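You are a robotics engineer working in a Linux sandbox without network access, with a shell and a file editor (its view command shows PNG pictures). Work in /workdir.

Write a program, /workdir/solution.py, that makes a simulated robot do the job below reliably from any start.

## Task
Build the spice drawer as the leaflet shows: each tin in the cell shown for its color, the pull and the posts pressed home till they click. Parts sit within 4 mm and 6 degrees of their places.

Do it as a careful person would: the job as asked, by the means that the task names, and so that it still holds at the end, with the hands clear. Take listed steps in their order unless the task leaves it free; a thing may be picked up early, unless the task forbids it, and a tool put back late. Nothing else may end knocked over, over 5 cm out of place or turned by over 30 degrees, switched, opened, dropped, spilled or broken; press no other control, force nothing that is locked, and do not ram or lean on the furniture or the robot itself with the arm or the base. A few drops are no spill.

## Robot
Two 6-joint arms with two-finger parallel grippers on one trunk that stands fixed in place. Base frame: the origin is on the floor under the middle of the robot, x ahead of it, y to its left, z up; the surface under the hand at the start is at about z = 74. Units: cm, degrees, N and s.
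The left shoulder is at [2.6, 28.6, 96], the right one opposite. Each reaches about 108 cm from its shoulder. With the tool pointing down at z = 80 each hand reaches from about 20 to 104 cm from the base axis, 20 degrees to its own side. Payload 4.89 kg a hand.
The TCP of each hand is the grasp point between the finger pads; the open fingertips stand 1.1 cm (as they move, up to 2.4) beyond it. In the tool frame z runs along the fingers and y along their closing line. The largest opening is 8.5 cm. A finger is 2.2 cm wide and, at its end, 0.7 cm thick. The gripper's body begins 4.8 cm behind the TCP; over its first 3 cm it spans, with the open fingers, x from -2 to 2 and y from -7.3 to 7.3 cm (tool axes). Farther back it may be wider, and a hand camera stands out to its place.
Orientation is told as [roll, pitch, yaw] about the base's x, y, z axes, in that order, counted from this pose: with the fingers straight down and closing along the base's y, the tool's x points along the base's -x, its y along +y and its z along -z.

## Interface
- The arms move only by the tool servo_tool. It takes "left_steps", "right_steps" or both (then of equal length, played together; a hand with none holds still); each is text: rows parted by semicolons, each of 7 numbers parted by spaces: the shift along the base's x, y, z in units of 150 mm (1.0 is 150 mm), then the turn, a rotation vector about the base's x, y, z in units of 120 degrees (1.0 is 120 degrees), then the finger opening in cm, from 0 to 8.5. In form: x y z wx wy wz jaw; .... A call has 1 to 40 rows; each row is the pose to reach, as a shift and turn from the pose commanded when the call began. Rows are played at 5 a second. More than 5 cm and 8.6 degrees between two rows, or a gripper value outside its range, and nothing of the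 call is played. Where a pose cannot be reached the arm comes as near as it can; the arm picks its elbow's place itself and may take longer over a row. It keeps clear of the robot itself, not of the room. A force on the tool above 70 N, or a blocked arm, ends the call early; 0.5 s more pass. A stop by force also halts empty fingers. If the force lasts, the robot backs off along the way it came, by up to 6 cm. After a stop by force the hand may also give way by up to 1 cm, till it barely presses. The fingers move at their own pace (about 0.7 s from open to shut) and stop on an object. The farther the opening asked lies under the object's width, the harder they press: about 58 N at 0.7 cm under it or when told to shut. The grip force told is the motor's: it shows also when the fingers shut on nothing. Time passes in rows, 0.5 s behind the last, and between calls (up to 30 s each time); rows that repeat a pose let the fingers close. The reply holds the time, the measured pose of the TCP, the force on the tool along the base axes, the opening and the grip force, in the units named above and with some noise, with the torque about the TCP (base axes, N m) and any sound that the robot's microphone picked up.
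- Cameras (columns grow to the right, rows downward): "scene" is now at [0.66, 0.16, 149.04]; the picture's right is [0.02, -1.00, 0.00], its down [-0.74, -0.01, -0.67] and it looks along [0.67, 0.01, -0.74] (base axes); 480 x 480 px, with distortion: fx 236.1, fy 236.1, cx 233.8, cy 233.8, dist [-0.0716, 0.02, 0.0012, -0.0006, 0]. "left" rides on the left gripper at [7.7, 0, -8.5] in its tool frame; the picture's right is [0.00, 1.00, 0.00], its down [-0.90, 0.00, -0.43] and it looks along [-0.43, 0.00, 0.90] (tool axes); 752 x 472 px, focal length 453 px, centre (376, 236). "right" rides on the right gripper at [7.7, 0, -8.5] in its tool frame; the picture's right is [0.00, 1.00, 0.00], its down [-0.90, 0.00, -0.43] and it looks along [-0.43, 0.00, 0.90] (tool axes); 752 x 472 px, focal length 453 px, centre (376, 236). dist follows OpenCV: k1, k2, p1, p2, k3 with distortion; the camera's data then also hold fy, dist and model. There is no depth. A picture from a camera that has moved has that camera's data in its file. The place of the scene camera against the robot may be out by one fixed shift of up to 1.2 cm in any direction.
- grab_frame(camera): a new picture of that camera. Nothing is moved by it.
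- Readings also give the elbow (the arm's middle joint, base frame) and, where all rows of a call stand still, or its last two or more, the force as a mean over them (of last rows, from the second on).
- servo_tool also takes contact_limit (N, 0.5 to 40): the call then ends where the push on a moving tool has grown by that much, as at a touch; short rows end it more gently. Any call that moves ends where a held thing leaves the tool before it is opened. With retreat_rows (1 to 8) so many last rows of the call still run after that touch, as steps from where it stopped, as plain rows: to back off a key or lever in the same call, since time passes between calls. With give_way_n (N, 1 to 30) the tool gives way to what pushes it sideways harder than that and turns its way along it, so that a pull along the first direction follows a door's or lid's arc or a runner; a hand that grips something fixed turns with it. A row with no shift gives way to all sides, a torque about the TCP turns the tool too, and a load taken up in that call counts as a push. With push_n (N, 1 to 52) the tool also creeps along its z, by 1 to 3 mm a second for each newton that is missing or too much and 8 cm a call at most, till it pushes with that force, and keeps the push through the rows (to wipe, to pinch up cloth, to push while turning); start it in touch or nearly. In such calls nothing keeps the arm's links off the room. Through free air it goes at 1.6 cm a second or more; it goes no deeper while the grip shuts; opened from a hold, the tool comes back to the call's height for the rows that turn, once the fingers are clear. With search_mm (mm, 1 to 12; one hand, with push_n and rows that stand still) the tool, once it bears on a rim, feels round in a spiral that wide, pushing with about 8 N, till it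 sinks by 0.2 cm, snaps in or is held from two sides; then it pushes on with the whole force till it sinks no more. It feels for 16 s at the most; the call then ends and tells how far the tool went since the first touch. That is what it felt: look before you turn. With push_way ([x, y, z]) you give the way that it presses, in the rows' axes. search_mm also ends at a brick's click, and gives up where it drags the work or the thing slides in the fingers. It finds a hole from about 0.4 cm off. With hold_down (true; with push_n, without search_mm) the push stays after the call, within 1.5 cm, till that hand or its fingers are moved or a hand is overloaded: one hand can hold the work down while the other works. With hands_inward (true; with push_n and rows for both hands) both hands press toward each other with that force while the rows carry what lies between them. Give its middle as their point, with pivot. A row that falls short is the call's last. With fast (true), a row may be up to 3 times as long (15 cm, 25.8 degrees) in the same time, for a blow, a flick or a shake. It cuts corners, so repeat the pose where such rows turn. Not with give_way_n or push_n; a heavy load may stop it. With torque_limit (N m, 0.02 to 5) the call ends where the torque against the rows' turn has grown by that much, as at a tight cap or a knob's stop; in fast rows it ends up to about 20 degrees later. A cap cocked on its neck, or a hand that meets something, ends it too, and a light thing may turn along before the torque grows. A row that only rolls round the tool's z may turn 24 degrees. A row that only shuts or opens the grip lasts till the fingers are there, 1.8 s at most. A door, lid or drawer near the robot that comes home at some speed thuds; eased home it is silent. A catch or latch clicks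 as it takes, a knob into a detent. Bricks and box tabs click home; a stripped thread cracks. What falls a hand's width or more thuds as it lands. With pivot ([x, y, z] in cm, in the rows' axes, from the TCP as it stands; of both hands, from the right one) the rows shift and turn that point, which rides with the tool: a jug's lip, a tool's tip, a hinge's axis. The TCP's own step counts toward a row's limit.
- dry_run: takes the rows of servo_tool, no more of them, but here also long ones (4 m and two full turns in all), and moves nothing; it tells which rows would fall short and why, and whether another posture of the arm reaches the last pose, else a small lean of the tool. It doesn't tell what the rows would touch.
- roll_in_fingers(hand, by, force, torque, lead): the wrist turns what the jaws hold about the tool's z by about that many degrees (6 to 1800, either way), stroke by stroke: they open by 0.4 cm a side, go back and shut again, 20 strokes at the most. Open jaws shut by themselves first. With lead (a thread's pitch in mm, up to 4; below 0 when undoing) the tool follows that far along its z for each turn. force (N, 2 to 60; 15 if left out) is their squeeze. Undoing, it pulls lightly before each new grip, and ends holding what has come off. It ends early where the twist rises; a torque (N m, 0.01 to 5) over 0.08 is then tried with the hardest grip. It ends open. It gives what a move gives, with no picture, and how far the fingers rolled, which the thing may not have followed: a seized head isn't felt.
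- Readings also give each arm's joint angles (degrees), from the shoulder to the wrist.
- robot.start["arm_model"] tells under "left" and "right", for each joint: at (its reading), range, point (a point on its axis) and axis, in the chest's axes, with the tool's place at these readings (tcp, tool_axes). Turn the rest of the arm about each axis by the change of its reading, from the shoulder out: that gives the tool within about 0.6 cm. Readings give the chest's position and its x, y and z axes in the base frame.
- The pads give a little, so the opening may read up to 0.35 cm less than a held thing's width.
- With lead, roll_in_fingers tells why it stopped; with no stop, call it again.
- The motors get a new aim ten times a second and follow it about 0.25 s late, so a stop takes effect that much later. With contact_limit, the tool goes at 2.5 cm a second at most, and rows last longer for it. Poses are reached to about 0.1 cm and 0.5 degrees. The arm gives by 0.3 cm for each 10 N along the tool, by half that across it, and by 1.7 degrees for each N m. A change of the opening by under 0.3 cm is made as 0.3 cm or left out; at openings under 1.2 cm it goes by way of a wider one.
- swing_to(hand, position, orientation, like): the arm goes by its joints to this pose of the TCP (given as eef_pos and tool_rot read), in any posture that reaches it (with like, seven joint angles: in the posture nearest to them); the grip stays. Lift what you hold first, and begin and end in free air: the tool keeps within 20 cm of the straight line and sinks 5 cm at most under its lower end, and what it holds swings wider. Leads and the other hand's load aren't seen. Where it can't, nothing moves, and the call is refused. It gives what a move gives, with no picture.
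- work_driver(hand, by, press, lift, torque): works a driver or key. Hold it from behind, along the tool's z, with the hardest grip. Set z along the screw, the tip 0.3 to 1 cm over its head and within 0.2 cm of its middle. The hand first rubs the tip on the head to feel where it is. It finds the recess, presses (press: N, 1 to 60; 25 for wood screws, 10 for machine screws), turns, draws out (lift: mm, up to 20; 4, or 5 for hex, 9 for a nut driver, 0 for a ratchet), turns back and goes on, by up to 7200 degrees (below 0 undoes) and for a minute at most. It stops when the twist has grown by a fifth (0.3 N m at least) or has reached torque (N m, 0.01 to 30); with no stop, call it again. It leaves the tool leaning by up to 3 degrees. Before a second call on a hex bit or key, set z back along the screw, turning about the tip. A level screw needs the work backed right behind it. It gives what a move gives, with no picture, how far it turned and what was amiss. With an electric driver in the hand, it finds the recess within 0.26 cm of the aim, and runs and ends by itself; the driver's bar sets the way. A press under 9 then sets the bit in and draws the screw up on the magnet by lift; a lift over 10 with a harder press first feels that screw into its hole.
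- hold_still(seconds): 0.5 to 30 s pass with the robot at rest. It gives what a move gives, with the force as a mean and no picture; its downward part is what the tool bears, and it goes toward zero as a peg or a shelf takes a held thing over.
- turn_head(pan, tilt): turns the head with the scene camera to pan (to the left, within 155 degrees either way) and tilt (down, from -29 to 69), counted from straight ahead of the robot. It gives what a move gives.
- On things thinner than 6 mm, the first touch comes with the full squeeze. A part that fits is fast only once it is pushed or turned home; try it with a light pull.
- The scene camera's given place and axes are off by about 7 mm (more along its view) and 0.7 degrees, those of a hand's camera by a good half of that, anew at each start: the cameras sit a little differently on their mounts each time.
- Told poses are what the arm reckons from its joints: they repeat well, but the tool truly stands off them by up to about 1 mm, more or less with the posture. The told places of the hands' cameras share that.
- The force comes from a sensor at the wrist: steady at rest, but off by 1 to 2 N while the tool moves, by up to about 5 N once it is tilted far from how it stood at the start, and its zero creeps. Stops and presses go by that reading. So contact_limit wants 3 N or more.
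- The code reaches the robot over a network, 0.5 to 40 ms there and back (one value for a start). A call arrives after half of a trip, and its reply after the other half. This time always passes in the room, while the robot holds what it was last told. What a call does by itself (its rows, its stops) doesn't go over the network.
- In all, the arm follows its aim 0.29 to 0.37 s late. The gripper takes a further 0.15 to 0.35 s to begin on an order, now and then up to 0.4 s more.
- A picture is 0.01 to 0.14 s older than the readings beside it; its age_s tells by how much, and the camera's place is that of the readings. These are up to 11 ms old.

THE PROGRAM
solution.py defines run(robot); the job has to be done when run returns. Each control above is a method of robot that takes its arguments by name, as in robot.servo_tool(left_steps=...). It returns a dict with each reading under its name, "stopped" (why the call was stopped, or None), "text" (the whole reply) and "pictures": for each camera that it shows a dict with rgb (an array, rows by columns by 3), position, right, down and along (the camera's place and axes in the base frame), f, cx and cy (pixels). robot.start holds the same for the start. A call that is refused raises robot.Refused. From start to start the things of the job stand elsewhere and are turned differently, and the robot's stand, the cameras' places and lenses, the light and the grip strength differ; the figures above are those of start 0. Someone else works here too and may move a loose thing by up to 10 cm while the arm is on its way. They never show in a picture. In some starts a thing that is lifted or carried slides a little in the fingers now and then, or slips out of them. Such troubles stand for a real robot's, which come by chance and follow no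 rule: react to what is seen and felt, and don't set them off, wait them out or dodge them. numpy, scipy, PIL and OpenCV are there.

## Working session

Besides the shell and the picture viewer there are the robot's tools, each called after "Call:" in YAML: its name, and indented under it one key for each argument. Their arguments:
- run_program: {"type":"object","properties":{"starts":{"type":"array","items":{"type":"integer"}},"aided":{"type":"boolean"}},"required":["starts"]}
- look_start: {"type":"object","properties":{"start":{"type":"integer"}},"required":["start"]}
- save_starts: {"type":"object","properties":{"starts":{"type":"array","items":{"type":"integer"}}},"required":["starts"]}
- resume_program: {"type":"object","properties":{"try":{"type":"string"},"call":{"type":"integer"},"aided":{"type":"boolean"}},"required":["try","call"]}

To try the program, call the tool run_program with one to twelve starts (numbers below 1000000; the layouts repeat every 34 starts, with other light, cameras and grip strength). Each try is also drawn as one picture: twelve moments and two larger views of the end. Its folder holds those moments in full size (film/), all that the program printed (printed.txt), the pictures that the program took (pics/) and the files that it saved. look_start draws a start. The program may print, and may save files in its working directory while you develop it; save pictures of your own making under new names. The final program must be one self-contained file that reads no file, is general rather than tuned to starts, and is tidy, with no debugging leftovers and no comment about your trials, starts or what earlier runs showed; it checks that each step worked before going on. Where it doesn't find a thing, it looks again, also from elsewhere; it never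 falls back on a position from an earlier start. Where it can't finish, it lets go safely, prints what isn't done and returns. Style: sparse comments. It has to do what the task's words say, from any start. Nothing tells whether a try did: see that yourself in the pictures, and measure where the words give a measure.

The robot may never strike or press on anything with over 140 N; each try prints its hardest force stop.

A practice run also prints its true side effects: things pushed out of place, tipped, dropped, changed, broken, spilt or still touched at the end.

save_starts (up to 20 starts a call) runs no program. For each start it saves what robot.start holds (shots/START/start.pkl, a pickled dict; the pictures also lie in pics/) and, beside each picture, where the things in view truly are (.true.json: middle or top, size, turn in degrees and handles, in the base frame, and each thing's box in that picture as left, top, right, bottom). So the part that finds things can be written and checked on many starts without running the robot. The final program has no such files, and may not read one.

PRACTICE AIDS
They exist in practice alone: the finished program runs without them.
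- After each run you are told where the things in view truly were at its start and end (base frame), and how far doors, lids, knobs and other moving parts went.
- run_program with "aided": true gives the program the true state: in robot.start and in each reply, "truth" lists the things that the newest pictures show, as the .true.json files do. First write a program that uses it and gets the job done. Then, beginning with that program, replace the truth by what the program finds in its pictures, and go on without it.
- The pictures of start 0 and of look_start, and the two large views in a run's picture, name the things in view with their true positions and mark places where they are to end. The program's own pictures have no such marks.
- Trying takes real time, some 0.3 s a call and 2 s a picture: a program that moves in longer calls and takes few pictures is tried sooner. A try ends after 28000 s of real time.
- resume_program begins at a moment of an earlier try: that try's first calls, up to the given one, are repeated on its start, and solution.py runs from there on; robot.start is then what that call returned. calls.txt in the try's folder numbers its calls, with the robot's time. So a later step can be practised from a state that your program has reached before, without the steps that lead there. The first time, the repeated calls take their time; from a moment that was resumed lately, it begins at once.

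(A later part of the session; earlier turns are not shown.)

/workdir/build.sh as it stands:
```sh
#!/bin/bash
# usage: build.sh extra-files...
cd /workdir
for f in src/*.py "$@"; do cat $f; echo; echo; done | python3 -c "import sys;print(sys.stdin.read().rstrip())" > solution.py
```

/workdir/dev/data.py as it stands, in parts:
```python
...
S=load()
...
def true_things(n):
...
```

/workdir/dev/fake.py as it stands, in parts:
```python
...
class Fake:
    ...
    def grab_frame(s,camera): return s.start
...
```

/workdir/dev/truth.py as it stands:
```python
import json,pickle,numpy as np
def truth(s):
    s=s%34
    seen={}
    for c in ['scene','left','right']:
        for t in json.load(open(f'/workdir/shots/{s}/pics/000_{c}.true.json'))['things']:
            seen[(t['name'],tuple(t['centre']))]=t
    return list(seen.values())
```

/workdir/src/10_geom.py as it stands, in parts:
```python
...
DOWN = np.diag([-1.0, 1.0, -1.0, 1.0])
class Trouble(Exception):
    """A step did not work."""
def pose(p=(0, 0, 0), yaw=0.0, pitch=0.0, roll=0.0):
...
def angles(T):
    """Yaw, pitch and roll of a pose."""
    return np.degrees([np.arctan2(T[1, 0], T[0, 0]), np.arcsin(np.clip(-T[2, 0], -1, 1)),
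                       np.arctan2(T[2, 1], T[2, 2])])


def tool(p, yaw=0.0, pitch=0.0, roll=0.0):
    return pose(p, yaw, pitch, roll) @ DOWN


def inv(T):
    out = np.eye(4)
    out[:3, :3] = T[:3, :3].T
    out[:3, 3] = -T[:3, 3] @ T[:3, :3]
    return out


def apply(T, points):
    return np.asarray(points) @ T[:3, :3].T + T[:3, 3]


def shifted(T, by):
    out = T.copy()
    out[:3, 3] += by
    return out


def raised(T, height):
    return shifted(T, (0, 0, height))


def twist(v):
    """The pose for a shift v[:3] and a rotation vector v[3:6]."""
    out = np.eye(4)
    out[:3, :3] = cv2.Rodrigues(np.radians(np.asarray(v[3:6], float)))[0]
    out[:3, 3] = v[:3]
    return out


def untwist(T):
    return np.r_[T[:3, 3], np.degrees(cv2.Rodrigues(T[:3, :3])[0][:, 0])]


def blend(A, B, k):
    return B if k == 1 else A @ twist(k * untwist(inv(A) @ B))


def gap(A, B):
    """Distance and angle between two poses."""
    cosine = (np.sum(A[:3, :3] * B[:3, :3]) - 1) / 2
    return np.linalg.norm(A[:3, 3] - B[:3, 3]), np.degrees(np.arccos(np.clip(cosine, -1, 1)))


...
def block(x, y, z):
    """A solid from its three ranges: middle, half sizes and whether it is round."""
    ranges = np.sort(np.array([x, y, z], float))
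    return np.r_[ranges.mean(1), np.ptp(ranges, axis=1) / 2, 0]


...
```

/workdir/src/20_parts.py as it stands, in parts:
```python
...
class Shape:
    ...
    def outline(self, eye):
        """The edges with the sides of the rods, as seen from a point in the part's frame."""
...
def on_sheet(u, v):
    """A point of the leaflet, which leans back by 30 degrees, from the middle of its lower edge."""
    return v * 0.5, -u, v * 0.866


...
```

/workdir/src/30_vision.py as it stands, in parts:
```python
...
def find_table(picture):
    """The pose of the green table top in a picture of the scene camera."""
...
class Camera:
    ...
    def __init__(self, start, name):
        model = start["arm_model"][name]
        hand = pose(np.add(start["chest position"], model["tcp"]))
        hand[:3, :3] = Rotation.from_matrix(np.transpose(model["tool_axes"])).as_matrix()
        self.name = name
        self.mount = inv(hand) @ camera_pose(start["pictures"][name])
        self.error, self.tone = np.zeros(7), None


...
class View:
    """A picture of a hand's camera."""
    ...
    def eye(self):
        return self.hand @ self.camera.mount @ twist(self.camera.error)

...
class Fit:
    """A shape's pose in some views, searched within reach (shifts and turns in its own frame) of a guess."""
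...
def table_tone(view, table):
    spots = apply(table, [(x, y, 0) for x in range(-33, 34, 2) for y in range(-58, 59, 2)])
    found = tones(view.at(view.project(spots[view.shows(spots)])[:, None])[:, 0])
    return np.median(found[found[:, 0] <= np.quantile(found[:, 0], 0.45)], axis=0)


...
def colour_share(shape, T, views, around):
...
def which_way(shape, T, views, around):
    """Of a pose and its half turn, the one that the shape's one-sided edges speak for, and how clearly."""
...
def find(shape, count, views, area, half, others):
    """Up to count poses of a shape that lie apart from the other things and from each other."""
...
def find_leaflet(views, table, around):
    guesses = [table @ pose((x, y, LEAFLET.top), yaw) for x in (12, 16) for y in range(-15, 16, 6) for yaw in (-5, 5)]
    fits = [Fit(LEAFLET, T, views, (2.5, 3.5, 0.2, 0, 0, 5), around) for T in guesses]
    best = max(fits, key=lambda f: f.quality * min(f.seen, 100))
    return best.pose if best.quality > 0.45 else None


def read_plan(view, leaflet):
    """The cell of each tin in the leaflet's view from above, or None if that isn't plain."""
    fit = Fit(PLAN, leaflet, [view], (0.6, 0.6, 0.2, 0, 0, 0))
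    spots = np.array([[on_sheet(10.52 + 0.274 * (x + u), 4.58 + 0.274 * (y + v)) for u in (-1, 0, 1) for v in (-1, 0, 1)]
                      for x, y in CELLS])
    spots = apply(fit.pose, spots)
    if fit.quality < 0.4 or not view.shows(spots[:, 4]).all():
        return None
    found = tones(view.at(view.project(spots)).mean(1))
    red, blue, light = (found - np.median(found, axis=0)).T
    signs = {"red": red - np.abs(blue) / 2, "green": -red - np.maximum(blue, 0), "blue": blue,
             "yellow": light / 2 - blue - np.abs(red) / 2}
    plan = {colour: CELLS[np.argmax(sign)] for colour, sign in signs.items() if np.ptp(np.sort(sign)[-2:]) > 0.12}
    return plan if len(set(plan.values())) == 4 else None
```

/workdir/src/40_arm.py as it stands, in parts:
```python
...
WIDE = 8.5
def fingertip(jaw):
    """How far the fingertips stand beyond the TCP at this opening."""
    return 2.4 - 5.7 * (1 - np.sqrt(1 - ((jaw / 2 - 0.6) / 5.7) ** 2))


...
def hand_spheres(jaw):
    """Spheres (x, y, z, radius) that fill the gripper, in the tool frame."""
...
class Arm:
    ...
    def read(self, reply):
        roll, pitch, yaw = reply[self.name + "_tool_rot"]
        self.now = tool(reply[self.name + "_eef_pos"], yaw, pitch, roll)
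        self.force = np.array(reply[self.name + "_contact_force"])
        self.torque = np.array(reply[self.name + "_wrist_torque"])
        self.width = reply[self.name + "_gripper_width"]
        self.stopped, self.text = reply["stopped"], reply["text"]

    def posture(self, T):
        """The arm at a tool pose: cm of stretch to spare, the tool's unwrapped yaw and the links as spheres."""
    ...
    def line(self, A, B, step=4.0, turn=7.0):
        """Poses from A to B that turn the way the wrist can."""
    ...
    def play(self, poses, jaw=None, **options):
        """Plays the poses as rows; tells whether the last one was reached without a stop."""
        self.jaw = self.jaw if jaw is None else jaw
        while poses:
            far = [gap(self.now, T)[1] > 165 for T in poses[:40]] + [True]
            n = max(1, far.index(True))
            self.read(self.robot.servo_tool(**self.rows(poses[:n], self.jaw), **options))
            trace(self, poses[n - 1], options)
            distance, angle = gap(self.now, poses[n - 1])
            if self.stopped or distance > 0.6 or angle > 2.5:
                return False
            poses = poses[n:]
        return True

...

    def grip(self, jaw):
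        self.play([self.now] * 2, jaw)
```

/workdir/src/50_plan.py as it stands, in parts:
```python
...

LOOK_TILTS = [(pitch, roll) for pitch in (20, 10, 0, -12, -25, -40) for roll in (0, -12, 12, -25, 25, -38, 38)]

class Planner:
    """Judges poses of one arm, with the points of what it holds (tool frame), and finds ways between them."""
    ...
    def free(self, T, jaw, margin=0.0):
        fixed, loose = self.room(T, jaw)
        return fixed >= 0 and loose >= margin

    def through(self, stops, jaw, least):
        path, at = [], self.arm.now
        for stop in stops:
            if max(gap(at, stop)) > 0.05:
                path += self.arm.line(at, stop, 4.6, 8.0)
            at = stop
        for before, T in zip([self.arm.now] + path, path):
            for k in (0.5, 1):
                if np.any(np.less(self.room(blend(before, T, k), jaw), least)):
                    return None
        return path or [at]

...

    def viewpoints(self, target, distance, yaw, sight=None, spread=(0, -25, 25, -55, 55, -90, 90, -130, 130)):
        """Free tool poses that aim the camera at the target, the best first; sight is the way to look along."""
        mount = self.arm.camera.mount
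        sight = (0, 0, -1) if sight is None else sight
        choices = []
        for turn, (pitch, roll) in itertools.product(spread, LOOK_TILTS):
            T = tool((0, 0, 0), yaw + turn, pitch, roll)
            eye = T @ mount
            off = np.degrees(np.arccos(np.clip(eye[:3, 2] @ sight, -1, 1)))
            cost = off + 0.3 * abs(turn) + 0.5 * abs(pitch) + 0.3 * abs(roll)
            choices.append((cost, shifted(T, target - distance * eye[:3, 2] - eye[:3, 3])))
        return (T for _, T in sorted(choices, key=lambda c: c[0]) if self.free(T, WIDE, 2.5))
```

```bash
cd /workdir; python3 - <<'EOF'
p='/workdir/src/30_vision.py';s=open(p).read()
s=s.replace("for x in (12, 16) for y in range(-15, 16, 6)","for x in (6, 10, 14, 18) for y in range(-15, 16, 6)")
s=s.replace("best.quality > 0.45 else None","best.quality > 0.4 else None").replace("if fit.quality < 0.4 or not view.shows","if fit.quality < 0.6 or not view.shows")
open(p,'w').write(s)

p='/workdir/src/40_arm.py';s=open(p).read()
s=s.replace("            trace(self, poses[n - 1], options)\n","            trace(self, poses[n - 1], options)  #dev\n")
s=s[:s.index("    def grip(self")]+'''    def grip(self, jaw):
        self.play([self.now] * 4, jaw)

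    def look(self):
        view = View(self.robot.grab_frame(camera=self.name)["pictures"][self.name], self.camera, max(0.0, self.width))
        note_view(view)  #dev
        return view

    def settle(self, goal, marks):
        """Moves to the goal as nearly as the arm's steps of 0.1 cm and 0.5 degrees allow, judged at the marks."""
        around = np.array(list(itertools.product((-1, 0, 1), (-1, 0, 1), (0,), *[(-1, 0, 1)] * 3)))
        unit = np.array([0.1, 0.1, 0.1, 0.5, 0.5, 0.5])
        for _ in range(3):
            turn = untwist(goal @ inv(self.now))[3:]
            wanted = np.r_[goal[:3, 3] - self.now[:3, 3], turn]
            steps = np.r_[np.zeros((1, 6)), (np.rint(wanted / unit) + around) * unit]
            left = steps - wanted
            off = left[:, None, :3] + np.cross(np.radians(left[:, None, 3:]), marks @ goal[:3, :3].T)
            cost = np.sqrt(np.mean(np.sum((off * (1, 1, 0.3)) ** 2, axis=2), axis=1)) + 0.03 * np.abs(left[:, 3:5]).max(1)
            if cost[0] < cost.min() + 0.012:
                return
            step = steps[np.argmin(cost)]
            T = twist(step) @ shifted(self.now, -self.now[:3, 3])
            self.move(shifted(T, self.now[:3, 3]), rest=1)

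    def unload(self, force):
        """Comes up out of a push until the force on the tool is back at this one."""
        for _ in range(6):
            push = self.force[2] - force[2]
            if push < 3:
                return
            self.play([raised(self.now, max(0.1, push / 30))] * 2)
'''
s=s.replace("            distance, angle = gap(self.now, poses[n - 1])\n            if self.stopped or distance > 0.6 or angle > 2.5:","            distance, angle = gap(self.now, poses[n - 1])\n            if self.stopped or distance > 0.6 or angle > 2.5:")
open(p,'w').write(s)

p='/workdir/src/50_plan.py';s=open(p).read()
a=s.index("    def through(");b=s.index("    def viewpoints(")
s=s[:a]+'''    def through(self, start, stops, jaw, least):
        path, at = [], start
        for stop in stops:
            if max(gap(at, stop)) > 0.05:
                path += self.arm.line(at, stop, 4.6, 8.0)
            at = stop
        for before, T in zip([start] + path, path):
            for k in (0.5, 1):
                if np.any(np.less(self.room(blend(before, T, k), jaw), least)):
                    return None
        return path or [at]

    def lowest(self, T, jaw):
        hand = np.r_[hand_spheres(jaw), self.load]
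        return np.min(apply(T, hand[:, :3])[:, 2] - hand[:, 3])

    def route(self, start, goal, jaw, tries=200):
        """Poses from the start to the goal, over the top of all loose things where the arm reaches, or None."""
        ends = np.array([self.room(start, jaw), self.room(goal, jaw)])
        if ends[1, 0] < -0.3:
            return None
        if not np.isfinite(ends[0, 0]):
            return self.arm.line(start, goal)
        least = np.minimum(ends.min(0) - 0.15, (0, 2))
        lifts = [max(0, CARRY_Z - self.lowest(T, jaw)) for T in (start, goal)]
        near = gap(start, goal)[0] < 8 and gap(start, goal)[1] < 25
        plans = [[]] * near + [[raised(start, lifts[0] * k + more), raised(goal, lifts[1] * k + more)]
                               for k, more in ((1, 0), (1, 4), (0.5, 0), (1, 9))]
        random = np.random.default_rng(0)
        yaws = sorted(self.arm.posture(T)[1] for T in (start, goal))
        for k in range(tries):
            heading, reach = np.radians(random.uniform(-15, 70)) * -self.arm.side, random.uniform(45, 78)
            place = self.arm.base + reach * np.array([np.cos(heading), np.sin(heading), 0])
            if k % 3 < 2:
                place = (place + start[:3, 3] + goal[:3, 3]) / 3
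            middle = tool((*place[:2], 90), random.uniform(yaws[0] - 15, yaws[1] + 15))
            middle = raised(middle, CARRY_Z - self.lowest(middle, jaw) + random.uniform(0, 3 + k / 15))
            up, down = (raised(T, lift * random.uniform(0, 1) ** 0.5) for T, lift in zip((start, goal), lifts))
            plans.append([up, middle, down])
        for stops in plans:
            path = all(self.arm.posture(T) for T in stops) and self.through(start, stops + [goal], jaw, least)
            if path:
                return path
        return None

'''+s[b:]
s=s.replace("LOOK_TILTS =","CARRY_Z = 88.0\nLOOK_TILTS =")
s+='''

class Handling:
    """How a kind of part is taken and put in.

    width: between the pads. depth: of the fingertips under its top. entry: how far above its seat it first meets
    the drawer. marks: the points that must be on target then. offsets: of the grip along it, with their costs.
    """

    def __init__(self, width, depth, entry, marks, offsets, leans, turns, gaps=(0.8, 0.5), drops=(0,), click=False):
        self.width, self.depth, self.entry, self.marks = width, depth, entry, np.array(marks, float)
        self.offsets, self.leans, self.turns, self.gaps, self.drops, self.click = offsets, leans, turns, gaps, drops, click

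    def grips(self, is_round):
        """Tool poses in the part's frame, with their costs."""
        for (offset, cost), lean, yaw in itertools.product(self.offsets, self.leans, range(0, 360, 15 if is_round else 180)):
            grip = pose(yaw=yaw) @ tool((offset, 0, 1.0 - self.depth), 0, lean) @ pose((0, 0, 1.0 - fingertip(self.width)))
            yield cost + abs(lean) * (0.12 if lean > 0 else 0.16), grip


ANY_TURN = tuple(range(0, 360, 15))
HANDLING = {
    LONG: Handling(0.6, 2.5, 5.4, [(x, 0, -5.4) for x in (-13.1, 13.1)],
                   ((0, 0), (2.5, 0.7), (5, 1.5), (8.3, 3), (10, 4), (11.7, 6)), (0, 8, 15, 22, 30, 38, 46, 54, 60), (0, 180),
                   drops=(0, 1, 2)),
    SHORT: Handling(0.6, 2.4, 5.4, [(x, 0, -5.4) for x in (-9.8, 9.8)],
                    ((-5.5, 0), (0, 1.5), (5.8, 2.5)), (0, 10, -10, 20, -20, 30, 40), (0, 180)),
    FRONT: Handling(1.8, 3.4, 6.2, [(x, 0, -12) for x in (-7, 7)], ((0, 0),), (0, 10, -10, 20, -20, 30), (0,)),
    PULL: Handling(3.8, 1.25, 1.7, [(x, 0, -1.8) for x in (-4.5, 4.5)], ((0, 0), (2, 2)), (0, 10, -10, 20, -20, 30, 40), (0,),
                   gaps=(1.0, 0.6), click=True),
    POST: Handling(1.4, 3.3, 1.4, [(0, 0, -6.2)], ((0, 0),), (0, 8, -8, 16, -16, 24, -24, 32, -32), ANY_TURN,
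                   gaps=(0.7, 0.45), click=True),
    RAIL: Handling(1.4, 1.3, 1.2, [(x, 0, -1) for x in (-11, 11)], ((-4.4, 0), (0, 3), (4.4, 4)), (0, 10, -10, 20, -20, 30), (0, 180),
                   gaps=(0.6, 0.4)),
    **{tin: Handling(5.6, 1.9, 5.4, [(0, 0, -7.8)], ((0, 0),), (0, 10, -10, 20, -20, 30, -30, 40), ANY_TURN,
                     gaps=(1.1, 0.6), drops=(0, 0.6)) for tin in TINS.values()}}
'''
open(p,'w').write(s)
EOF
cat > src/60_job.py <<'EOF'
# ---------------------------------------------------------------- the job

class Thing:
    def __init__(self, shape, T):
        self.shape, self.pose, self.seat = shape, T, None
        self.rest = (T, RESTS.get(shape, []))


class Move:
    """One way to fit a part: the arm, the tool's pose in the part's frame, and the part's pose in the box's frame."""

    def __init__(self, arm, part, grip, seat, jaw, drop):
        self.arm, self.part, self.grip, self.seat, self.jaw, self.drop = arm, part, grip, seat, jaw, drop
        self.how = HANDLING[part.shape]


class Job:
    def __init__(self, robot):
        self.arms = [Arm(robot, "right"), Arm(robot, "left")]
        self.table = find_table(robot.start["pictures"]["scene"])
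        self.things, self.views = [], []
        self.box = self.leaflet = self.plan = self.busy = None

    # ---- what stands where

    def other(self, arm):
        return self.arms[arm is self.arms[0]]

    def placed(self, *skip):
        return [(t.pose, t.shape.solids) for t in self.things if t not in skip]

    def planner(self, arm, skip=(), load=np.zeros((0, 3)), alone=False):
        room = [block((-35, 35), (-60, 60), (-4, 0)), block((-150, 60), (-61.5, -90), (-74, 150)), block((36, 70), (-90, 150), (-74, 150))]
        leaflet, half = (self.table @ pose((6, 0, 0)), 40) if self.leaflet is None else (self.leaflet, 22)
        walls = [(self.table, room), (leaflet @ pose(pitch=30), [block((-0.7, 4), (-half, half), (0, 30.5))]),
                 (np.eye(4), [block((-10, 21), (-57, 57), (0, 81))])]
        things = self.placed(*skip) + [t.rest for t in self.things if t not in skip or not len(load)]
        if self.plan is None:
            things.append((self.table, [block((-35, 35), (-60, 60), (0, 13))]))
        return Planner(arm, None if alone else self.other(arm), walls, things, load)

    def set_box(self, T):
        self.box.pose = T
        for thing in self.things:
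            if thing.seat is not None:
                thing.pose = T @ thing.seat

    # ---- getting about

    def go(self, arm, goals, planner, jaw=WIDE, holding=False):
        """Takes the arm to the first of the goals that it finds a way to."""
        for goal in itertools.islice(goals, 4):
            path = planner.route(arm.now, goal, jaw if holding else max(jaw, arm.width))
            if path:
                return arm.play(path + [goal], None if holding else jaw)
        return False

    def use(self, arm):
        """Sends the other arm out of the way."""
        other = self.other(arm)
        if self.busy is not arm:
            planner = self.planner(other)
            goals = (tool((x, other.side * y, 106), other.side * yaw)
                     for x, y in ((40, 42), (44, 34), (44, 24)) for yaw in (0, -30, 30, -60, 60))
            self.go(other, (T for T in goals if planner.free(T, WIDE, 2)), planner)
        self.busy = arm

    def view_of(self, arm, target, distance, yaw=None, **options):
        self.use(arm)
        planner = self.planner(arm)
        yaw = angles(self.table)[0] if yaw is None else yaw
        return arm.look() if self.go(arm, planner.viewpoints(target, distance, yaw, **options), planner) else None

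    def wide_view(self, arm, target, **options):
        view = self.view_of(arm, target, 42, **options)
        if view:
            view.tone = table_tone(view, self.table)
        return view

    def nearest_arms(self, point):
        return sorted(self.arms, key=lambda a: np.linalg.norm(point[:2] - a.base[:2]) - 8 * (a is self.busy))

    # ---- the first look round

    def survey(self, shift=0.0):
        spots = [apply(self.table, (x + shift / 2, y + shift, 2)) for x, y in
                 ((-14, -42), (10, -42), (10, -14), (-14, -14), (-14, 14), (10, 14), (10, 42), (-14, 42))]
        for spot in spots:
            for arm in self.arms if spot[1] < 0 else self.arms[::-1]:
                view = self.wide_view(arm, spot)
                if view:
                    self.views.append(view)
                    break
        for arm in self.arms:
            arm.camera.tone = np.median([v.tone for v in self.views if v.camera is arm.camera] or [v.tone for v in self.views], axis=0)

    def find_all(self, shape, count, others):
        for shift in (7, -7, None):
            poses = find(shape, count, self.views, self.table, (34, 59), others)
            if len(poses) == count:
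                return [Thing(shape, T) for T in poses]
            if shift:
                self.survey(shift)
        raise Trouble("the %s was not found" % shape.name)

    def calibrate(self, arm, around):
        """Corrects the arm's camera on the box; gives the close views."""
        centre, close = self.box.pose[:3, 3], []
        heading = np.degrees(np.arctan2(*(centre - arm.base)[1::-1]))
        for turn, distance in ((110, 30), (40, 26), (-40, 34), (-110, 30))[::arm.side]:
            close.append(self.view_of(arm, centre, distance, heading + turn, spread=(0, -15, 15, -30, 30, -50, 50)))
        close = [v for v in close if v]
        for views in (close + [v for v in self.views if v.camera is arm.camera], close):
            box, used = calibrate(arm.camera, self.box.pose, views, around)
            if len([v for v in close if v in used]) >= min(3, max(len(close), 1)):
                self.box.pose = box
                note("calibrated", arm.name, arm.camera.error, len(used), box[:3, 3], angles(box))  #dev
                return close
            arm.camera.error = np.zeros(7)
            found = find(BOX, 1, close[-2:], self.box.pose, (14, 14), [])
            self.box.pose = found[0] if found else self.box.pose
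        return []

    def turn_right_way(self, thing, views):
        """Settles which way round a part stands, with more looks from its sides where that isn't plain."""
        for side in (30, 210, 120, 300, 70, 250, None):
            around = self.placed(thing) + [t.rest for t in self.things]
            thing.pose, margin = which_way(thing.shape, thing.pose, views, around)
            note("which way", thing.shape.name, angles(thing.pose)[0], margin)  #dev
            if margin > 9 or side is None:
                return
            arm, yaw = self.nearest_arms(thing.pose[:3, 3])[0], np.degrees(np.arctan2(thing.pose[1, 3], thing.pose[0, 3])) + side - 60
            view = self.view_of(arm, thing.pose[:3, 3] - (0, 0, 2), 27, yaw, sight=apply(pose(yaw=yaw), (0.64, 0, -0.77)))
            if view:
                views = views + [view]
                thing.pose = Fit(thing.shape, thing.pose, [view], (0.7, 0.7, 0, 0, 0, 2), around).pose

    def read_leaflet(self):
        ahead = self.table[:3, :3] @ (0.82, 0, -0.57)
        views = [v for v in self.views if abs(apply(inv(self.table), v.hand[:3, 3])[1]) < 25]
        for y, distance in ((-4, 36), (-12, 32), (4, 32), (-18, 38), (12, 38)):
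            target = apply(self.table, (16, y, 7)) if self.leaflet is None else apply(self.leaflet, on_sheet(10.5 + y / 4, 6))
            view = self.view_of(self.nearest_arms(target)[0], target, distance, sight=ahead)
            if view:
                views.append(view)
                self.leaflet = find_leaflet(views, self.table, self.placed())
                plan = self.leaflet is not None and read_plan(view, self.leaflet)
                if plan:
                    return plan
        raise Trouble("the leaflet could not be read")

    def look_round(self):
        self.survey()
        self.box = self.find_all(BOX, 1, [])[0]
        front = find(FRONT, 1, self.views, self.table, (34, 59), [])
        close = []
        for arm in sorted(self.arms, key=lambda a: a is not self.busy):
            for _ in range(2):
                views = self.calibrate(arm, [(T, FRONT.solids) for T in front])
                if views:
                    break
            close += views
        self.things = [self.box]
        for shape, count in [(FRONT, 1), *[(tin, 1) for tin in TINS.values()], (SHORT, 3), (LONG, 2), (POST_RACK, 1), (RAIL, 2), (PULL, 1)]:
            self.things += self.find_all(shape, count, self.things)
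        rack = self.stock(POST_RACK)[0]
        self.things += [Thing(POST, rack.pose @ pose((x, 0, 4.8))) for x in (-6.3, -2.1, 2.1, 6.3)]
        for t in self.things: note(t.shape.name, t.pose[:3, 3], angles(t.pose)[0].round(1))  #dev
        self.plan = self.read_leaflet()
        note(self.plan)  #dev
        self.turn_right_way(self.box, close)
        for shape in (FRONT, PULL):
            self.turn_right_way(self.stock(shape)[0], self.views + close)

    def stock(self, shape):
        return [t for t in self.things if t.shape is shape and t.seat is None]

    # ---- choosing a grip

    def choose(self, shape, seat, parts):
        """The best way for either arm to take one of the parts and put it in the seat, or None."""
        how, found = HANDLING[shape], []
        for arm, part in itertools.product(self.arms, parts):
            stock, drawer = self.planner(arm, [part], alone=True), self.planner(arm, [part], alone=True)
            puts = {}
            for cost, grip in sorted(how.grips(not shape.period), key=lambda g: g[0]):
                cost += 0.6 * (arm is not self.busy)
                if found and cost > min(f[0] for f in found):
                    break
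                take = self.judge(stock, part.pose @ grip, how, how.gaps, (0,), PICK_HOVER)
                for turn in how.turns if take else ():
                    goal = self.box.pose @ seat @ pose(yaw=turn) @ grip
                    key = tuple(np.round(goal.ravel(), 2) + 0)
                    if key not in puts:
                        puts[key] = self.judge(drawer, goal, how, (0.35,), how.drops, how.entry + 4)
                    if puts[key]:
                        total = cost + take[0] + puts[key][0] + abs(take[1] - puts[key][1]) / 90
                        found.append((total, Move(arm, part, grip, seat @ pose(yaw=turn), take[2], puts[key][3])))
        for cost, move in sorted(found, key=lambda f: f[0])[:6]:
            start = raised(move.part.pose @ move.grip, LIFTS.get(shape, 3))
            goal = raised(self.box.pose @ move.seat @ move.grip, how.entry + 2.5)
            if self.carrier(move, alone=True).route(start, goal, how.width, 60):
                note("chose", shape.name, move.arm.name, round(cost, 1), "grip", move.grip[:3, 3], angles(move.grip @ DOWN), "put", angles(goal @ DOWN), move.jaw, move.drop)  #dev
                return move
        return None

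    @staticmethod
    def judge(planner, T, how, gaps, drops, hover):
        """Cost, wrist yaw, opening and drop for the fingers round a part at this pose, or None if they don't fit."""
        if not planner.arm.posture(T) or not planner.free(raised(T, hover), how.width + 2 * gaps[0], 0.1):
            return None
        for drop, (k, side) in itertools.product(drops, enumerate(gaps)):
            jaw = how.width + 2 * side
            rooms = np.array([planner.room(raised(T, drop + up), jaw) for up in (0, hover / 2)]).min(0)
            if rooms[0] >= 0 and rooms[1] >= 0.1:
                spare, yaw, _ = planner.arm.posture(raised(T, hover))
                return 2 * drop + k + 3 * max(0, 0.6 - rooms[1]) + 0.5 * max(0, 5 - spare), yaw, jaw, drop
        return None

    def carrier(self, move, alone=False):
        load = apply(inv(move.grip), move.part.shape.outline((50, 0, 0))[:, 0])
        return self.planner(move.arm, [move.part], load[::len(load) // 60 + 1], alone)

    # ---- taking a part

    def sight(self, thing, view, reach):
        """Corrects a standing thing's pose by a view; tells whether it is there."""
        around = self.placed(thing) + [t.rest for t in self.things]
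        fit = Fit(thing.shape, thing.pose, [view], reach, around)
        colour = colour_share(thing.shape, fit.pose, [view], around)
        note("sight", thing.shape.name, view.number, "q %.2f n %d col %.2f" % (fit.quality, fit.seen, colour), untwist(inv(thing.pose) @ fit.pose), fit.doubt)  #dev
        if fit.quality < 0.3 or fit.seen < 15:
            return False
        thing.pose = fit.pose
        return True

    def take(self, move):
        arm, part, how = move.arm, move.part, move.how
        self.use(arm)
        planner = self.planner(arm)
        hovers = (raised(part.pose @ move.grip, PICK_HOVER + more) for more in (4, 2, 0))
        if not self.go(arm, (T for T in hovers if planner.free(T, WIDE, 0.3)), planner):
            if not self.go(arm, [raised(part.pose @ move.grip, PICK_HOVER)], planner, move.jaw):
                raise Trouble("no way to the " + part.shape.name)
        turn = 4 * bool(part.shape.period)
        if not self.sight(part, arm.look(), (2 if turn else 1.2, 1.2, 0, 0, 0, turn)):
            raise Trouble("the %s is not where it was" % part.shape.name)
        goal = part.pose @ move.grip
        arm.move(raised(goal, how.depth + 1.5), move.jaw, step=1.5, rest=1)
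        if not arm.play(arm.line(arm.now, goal, 0.5) + [goal], contact_limit=5):
            raise Trouble("the fingers met something at the " + part.shape.name)
        arm.grip(0)
        if abs(arm.width - how.width + 0.15) > 0.4:
            raise Trouble("the fingers missed the " + part.shape.name)
        move.grip = inv(part.pose) @ arm.now
        self.in_hand(move, arm.look())  #dev
        arm.move(raised(arm.now, LIFTS.get(part.shape, 3)), step=0.8)

    def in_hand(self, move, view):
        shape = move.part.shape
        guess = view.hand @ inv(move.grip)
        fit = Fit(shape, guess, [view], (0.3, 0.15, 0.1, 0, 0.5, 0.5 * bool(shape.period)), spread=(0.15, 0.1, 0.04, 0.1, 0.2, 0.3 * bool(shape.period)))
        loose = Fit(shape, guess, [view], (1.5, 0.15, 1.0, 0, 6, 0.5 * bool(shape.period)))
        note("in hand", view.number, "q %.2f n %d" % (fit.quality, fit.seen), untwist(inv(guess) @ fit.pose), fit.doubt, "loose %.2f" % loose.quality, untwist(inv(guess) @ loose.pose))  #dev
        return fit.pose

    # ---- putting it in

    def aim(self, move):
        """Looks at the box and the held part; gives the tool's pose with the part in its seat."""
        view = move.arm.look()
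        held = self.in_hand(move, view)
        around = self.placed(self.box, move.part) + [(held, move.part.shape.solids)]
        fit = Fit(BOX, self.box.pose, [view], (0.8, 0.8, 0.15, 0, 0, 1.5), around, (0.8, 0.8, 0.08, 0, 0, 1.5))
        note("box", "q %.2f n %d" % (fit.quality, fit.seen), untwist(inv(self.box.pose) @ fit.pose), fit.doubt)  #dev
        if fit.quality < 0.4:
            raise Trouble("the box is not where it was")
        self.set_box(fit.pose)
        return self.box.pose @ move.seat @ inv(held) @ view.hand

    def put(self, move):
        arm, part, how = move.arm, move.part, move.how
        goal = self.box.pose @ move.seat @ move.grip
        if not self.go(arm, [raised(goal, how.entry + 2.5)], self.carrier(move), how.width, holding=True):
            raise Trouble("no way to the drawer with the " + part.shape.name)
        goal = self.aim(move)
        marks = apply(inv(move.grip), how.marks)
        arm.move(raised(goal, how.entry + 0.5), step=1, rest=1)
        goal = self.aim(move)
        for k, offset in enumerate([(0, 0), (0, 0.1), (0, -0.1), (0.1, 0), (-0.1, 0), (0, 0.2), (0, -0.2)]):
            target = shifted(goal, (self.box.pose @ move.seat)[:3, :2] @ offset)
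            arm.settle(raised(target, how.entry + 0.5), marks)
            force = arm.force
            note("  off", k, ((apply(arm.now, marks) - apply(goal, marks)) @ (self.box.pose @ move.seat)[:3, :2]).ravel().round(3))  #dev
            end = raised(arm.now, goal[2, 3] + move.drop - 0.15 - arm.now[2, 3])
            arm.play(arm.line(arm.now, end, 0.3), contact_limit=6)
            left = arm.now[2, 3] - goal[2, 3] - move.drop
            note("  left", round(left, 2))  #dev
            if left < 0.25 or how.click and left < how.entry - 0.25:
                break
            arm.move(raised(goal, how.entry + 0.5), step=1, rest=1)
            goal = self.aim(move)
        else:
            raise Trouble("the %s would not go in" % part.shape.name)
        if how.click:
            arm.play([arm.now] * 12, push_n=50, push_way=[0, 0, -1])
            note("  pressed", round(arm.now[2, 3] - goal[2, 3], 2))  #dev
            arm.unload(force)
        arm.grip(how.width + 0.7)
        part.seat = move.seat
        self.set_box(self.box.pose)
        arm.move(raised(arm.now, how.depth + 1), step=1)
        arm.move(raised(arm.now, 5), WIDE, step=1.2, rest=1)
        view = arm.look()
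        fit = Fit(part.shape, part.pose, [view], (0.4, 0.3, 1.0, 0, 2, 1 * bool(part.shape.period)), self.placed(part))  #dev
        note("seated", view.number, "q %.2f n %d" % (fit.quality, fit.seen), untwist(inv(part.pose) @ fit.pose), fit.doubt)  #dev

    def steps(self):
        front = pose((-15.48, 0, 5.8), -90)
        yield from ((LONG, pose((0, y, 0))) for y in ROWS)
        yield from ((SHORT, pose((x, 0, 0), 90)) for x in COLUMNS)
        yield FRONT, front
        yield PULL, front @ pose((0, -0.69, -0.05))
        yield from ((TINS[colour], pose((*self.plan[colour], 2.4))) for colour in TINS)
        yield from ((POST, pose((x, y, 4.8))) for x, y in HOLES)
        yield from ((RAIL, pose((0, y, 4.6))) for y in (-10.4, 10.4))

    def build(self):
        self.look_round()
        for shape, seat in self.steps():
            note("=====", shape.name)  #dev
            move = self.choose(shape, seat, self.stock(shape))
            if move is None:
                note("NO GRIP")  #dev
                continue
            self.take(move)
            self.put(move)


PICK_HOVER = 8.0
LIFTS = {LONG: 3.0, SHORT: 3.0, FRONT: 3.5, POST: 2.5, RAIL: 2.0}


def run(robot):
    try:
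        Job(robot).build()
    except Trouble as trouble:
        print("Not done:", trouble)
EOF
cat > dev/trace.py <<'EOF'
import builtins,time,traceback,pickle
np.set_printoptions(precision=2, suppress=True, linewidth=250)
_log=open('log.txt','w');_n=[0];_views=[]
def note(*a): builtins.print(*a,file=_log,flush=True)
def print(*a): note(*a);builtins.print(*a)
def note_view(v):
    v.number='#%d'%(_n[0]+1);_n[0]+=1;_views.append((_n[0],v.camera.name,v.camera.error.copy(),v.fingers));pickle.dump(_views,open('views.pkl','wb'))
def trace(arm, T, options):
    _n[0]+=1
    extra = [l for l in arm.text.split('\n') if not l.startswith(('t:', 'left_', 'right_', 'chest', 'head', 'left joints', 'right joints'))]
    t=[l for l in arm.text.split('\n') if l.startswith('t:')]
    note('    ~%d'%_n[0],t[0] if t else '', arm.name[0], arm.now[:3, 3], angles(arm.now @ DOWN).round(1), 'e',np.round(gap(arm.now,T),2), 'F', arm.force, 'M', arm.torque, 'w', arm.width, options or '', ' | '.join(extra).replace("the force on the tool changed by as much as was asked; the commanded pose now lies on the row's line, as far along as the tool got",'touch'))
EOF
./build.sh dev/trace.py
cat > dev/t_plan.py <<'EOF'
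from data import *
import time
S.note=lambda *a:notes.append(' '.join(map(str,a)))
class R: pass
for n in map(int,sys.argv[1:]):
    r=R();r.start=pickle.load(open(f'/workdir/shots/{n}/start.pkl','rb'));J=S.Job(r);notes=[]
    J.things=[S.Thing(s,T) for s,T in true_things(n)];J.box=[t for t in J.things if t.shape is S.BOX][0]
    J.leaflet=J.table@S.pose((12,0,.5))
    far=max(S.apply(S.inv(J.table),S.apply(t.pose,[(13,0,0),(-13,0,0)]))[:,0].max() for t in J.things if t.shape is S.LONG)
    J.leaflet=J.table@S.pose((max(12,far+3),0,.5))
    J.plan={'red': (-9.9, 0.0), 'green': (-3.3, 6.6), 'blue': (9.9, 0.0), 'yellow': (3.3, -6.6)};out=[];t=time.time()
    for sh,seat in J.steps():
        m=J.choose(sh,seat,J.stock(sh))
        if m is None: out.append(sh.name[:2]+':NONE');p=J.stock(sh)[0];p.seat=seat
        else:
            m.part.seat=m.seat;J.busy=m.arm;a=S.angles(m.grip@S.DOWN)
            out.append('%s:%s%d'%(sh.name[:2],m.arm.name[0].upper(),round(a[1]))+('/%d'%round(np.linalg.norm(m.grip[:2,3])) if sh is S.LONG else '')+('d%g'%m.drop if m.drop else ''))
        J.set_box(J.box.pose)
    print(n,'%.0fs'%(time.time()-t),' '.join(out),flush=True)
EOF
cd dev; (python3 t_plan.py $(seq 0 16) > ../tmp/a.txt 2>&1 & python3 t_plan.py $(seq 17 33) > ../tmp/b.txt 2>&1; wait; cat ../tmp/a.txt ../tmp/b.txt)
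```

```text
Traceback (most recent call last):
  File "/workdir/dev/t_plan.py", line 13, in <module>
    m=J.choose(sh,seat,J.stock(sh))
  File "src", line 1130, in choose
  File "src", line 861, in route
TypeError: can't multiply sequence by non-int of type 'numpy.bool'
Traceback (most recent call last):
  File "/workdir/dev/t_plan.py", line 13, in <module>
    m=J.choose(sh,seat,J.stock(sh))
  File "src", line 1130, in choose
  File "src", line 861, in route
TypeError: can't multiply sequence by non-int of type 'numpy.bool'
```

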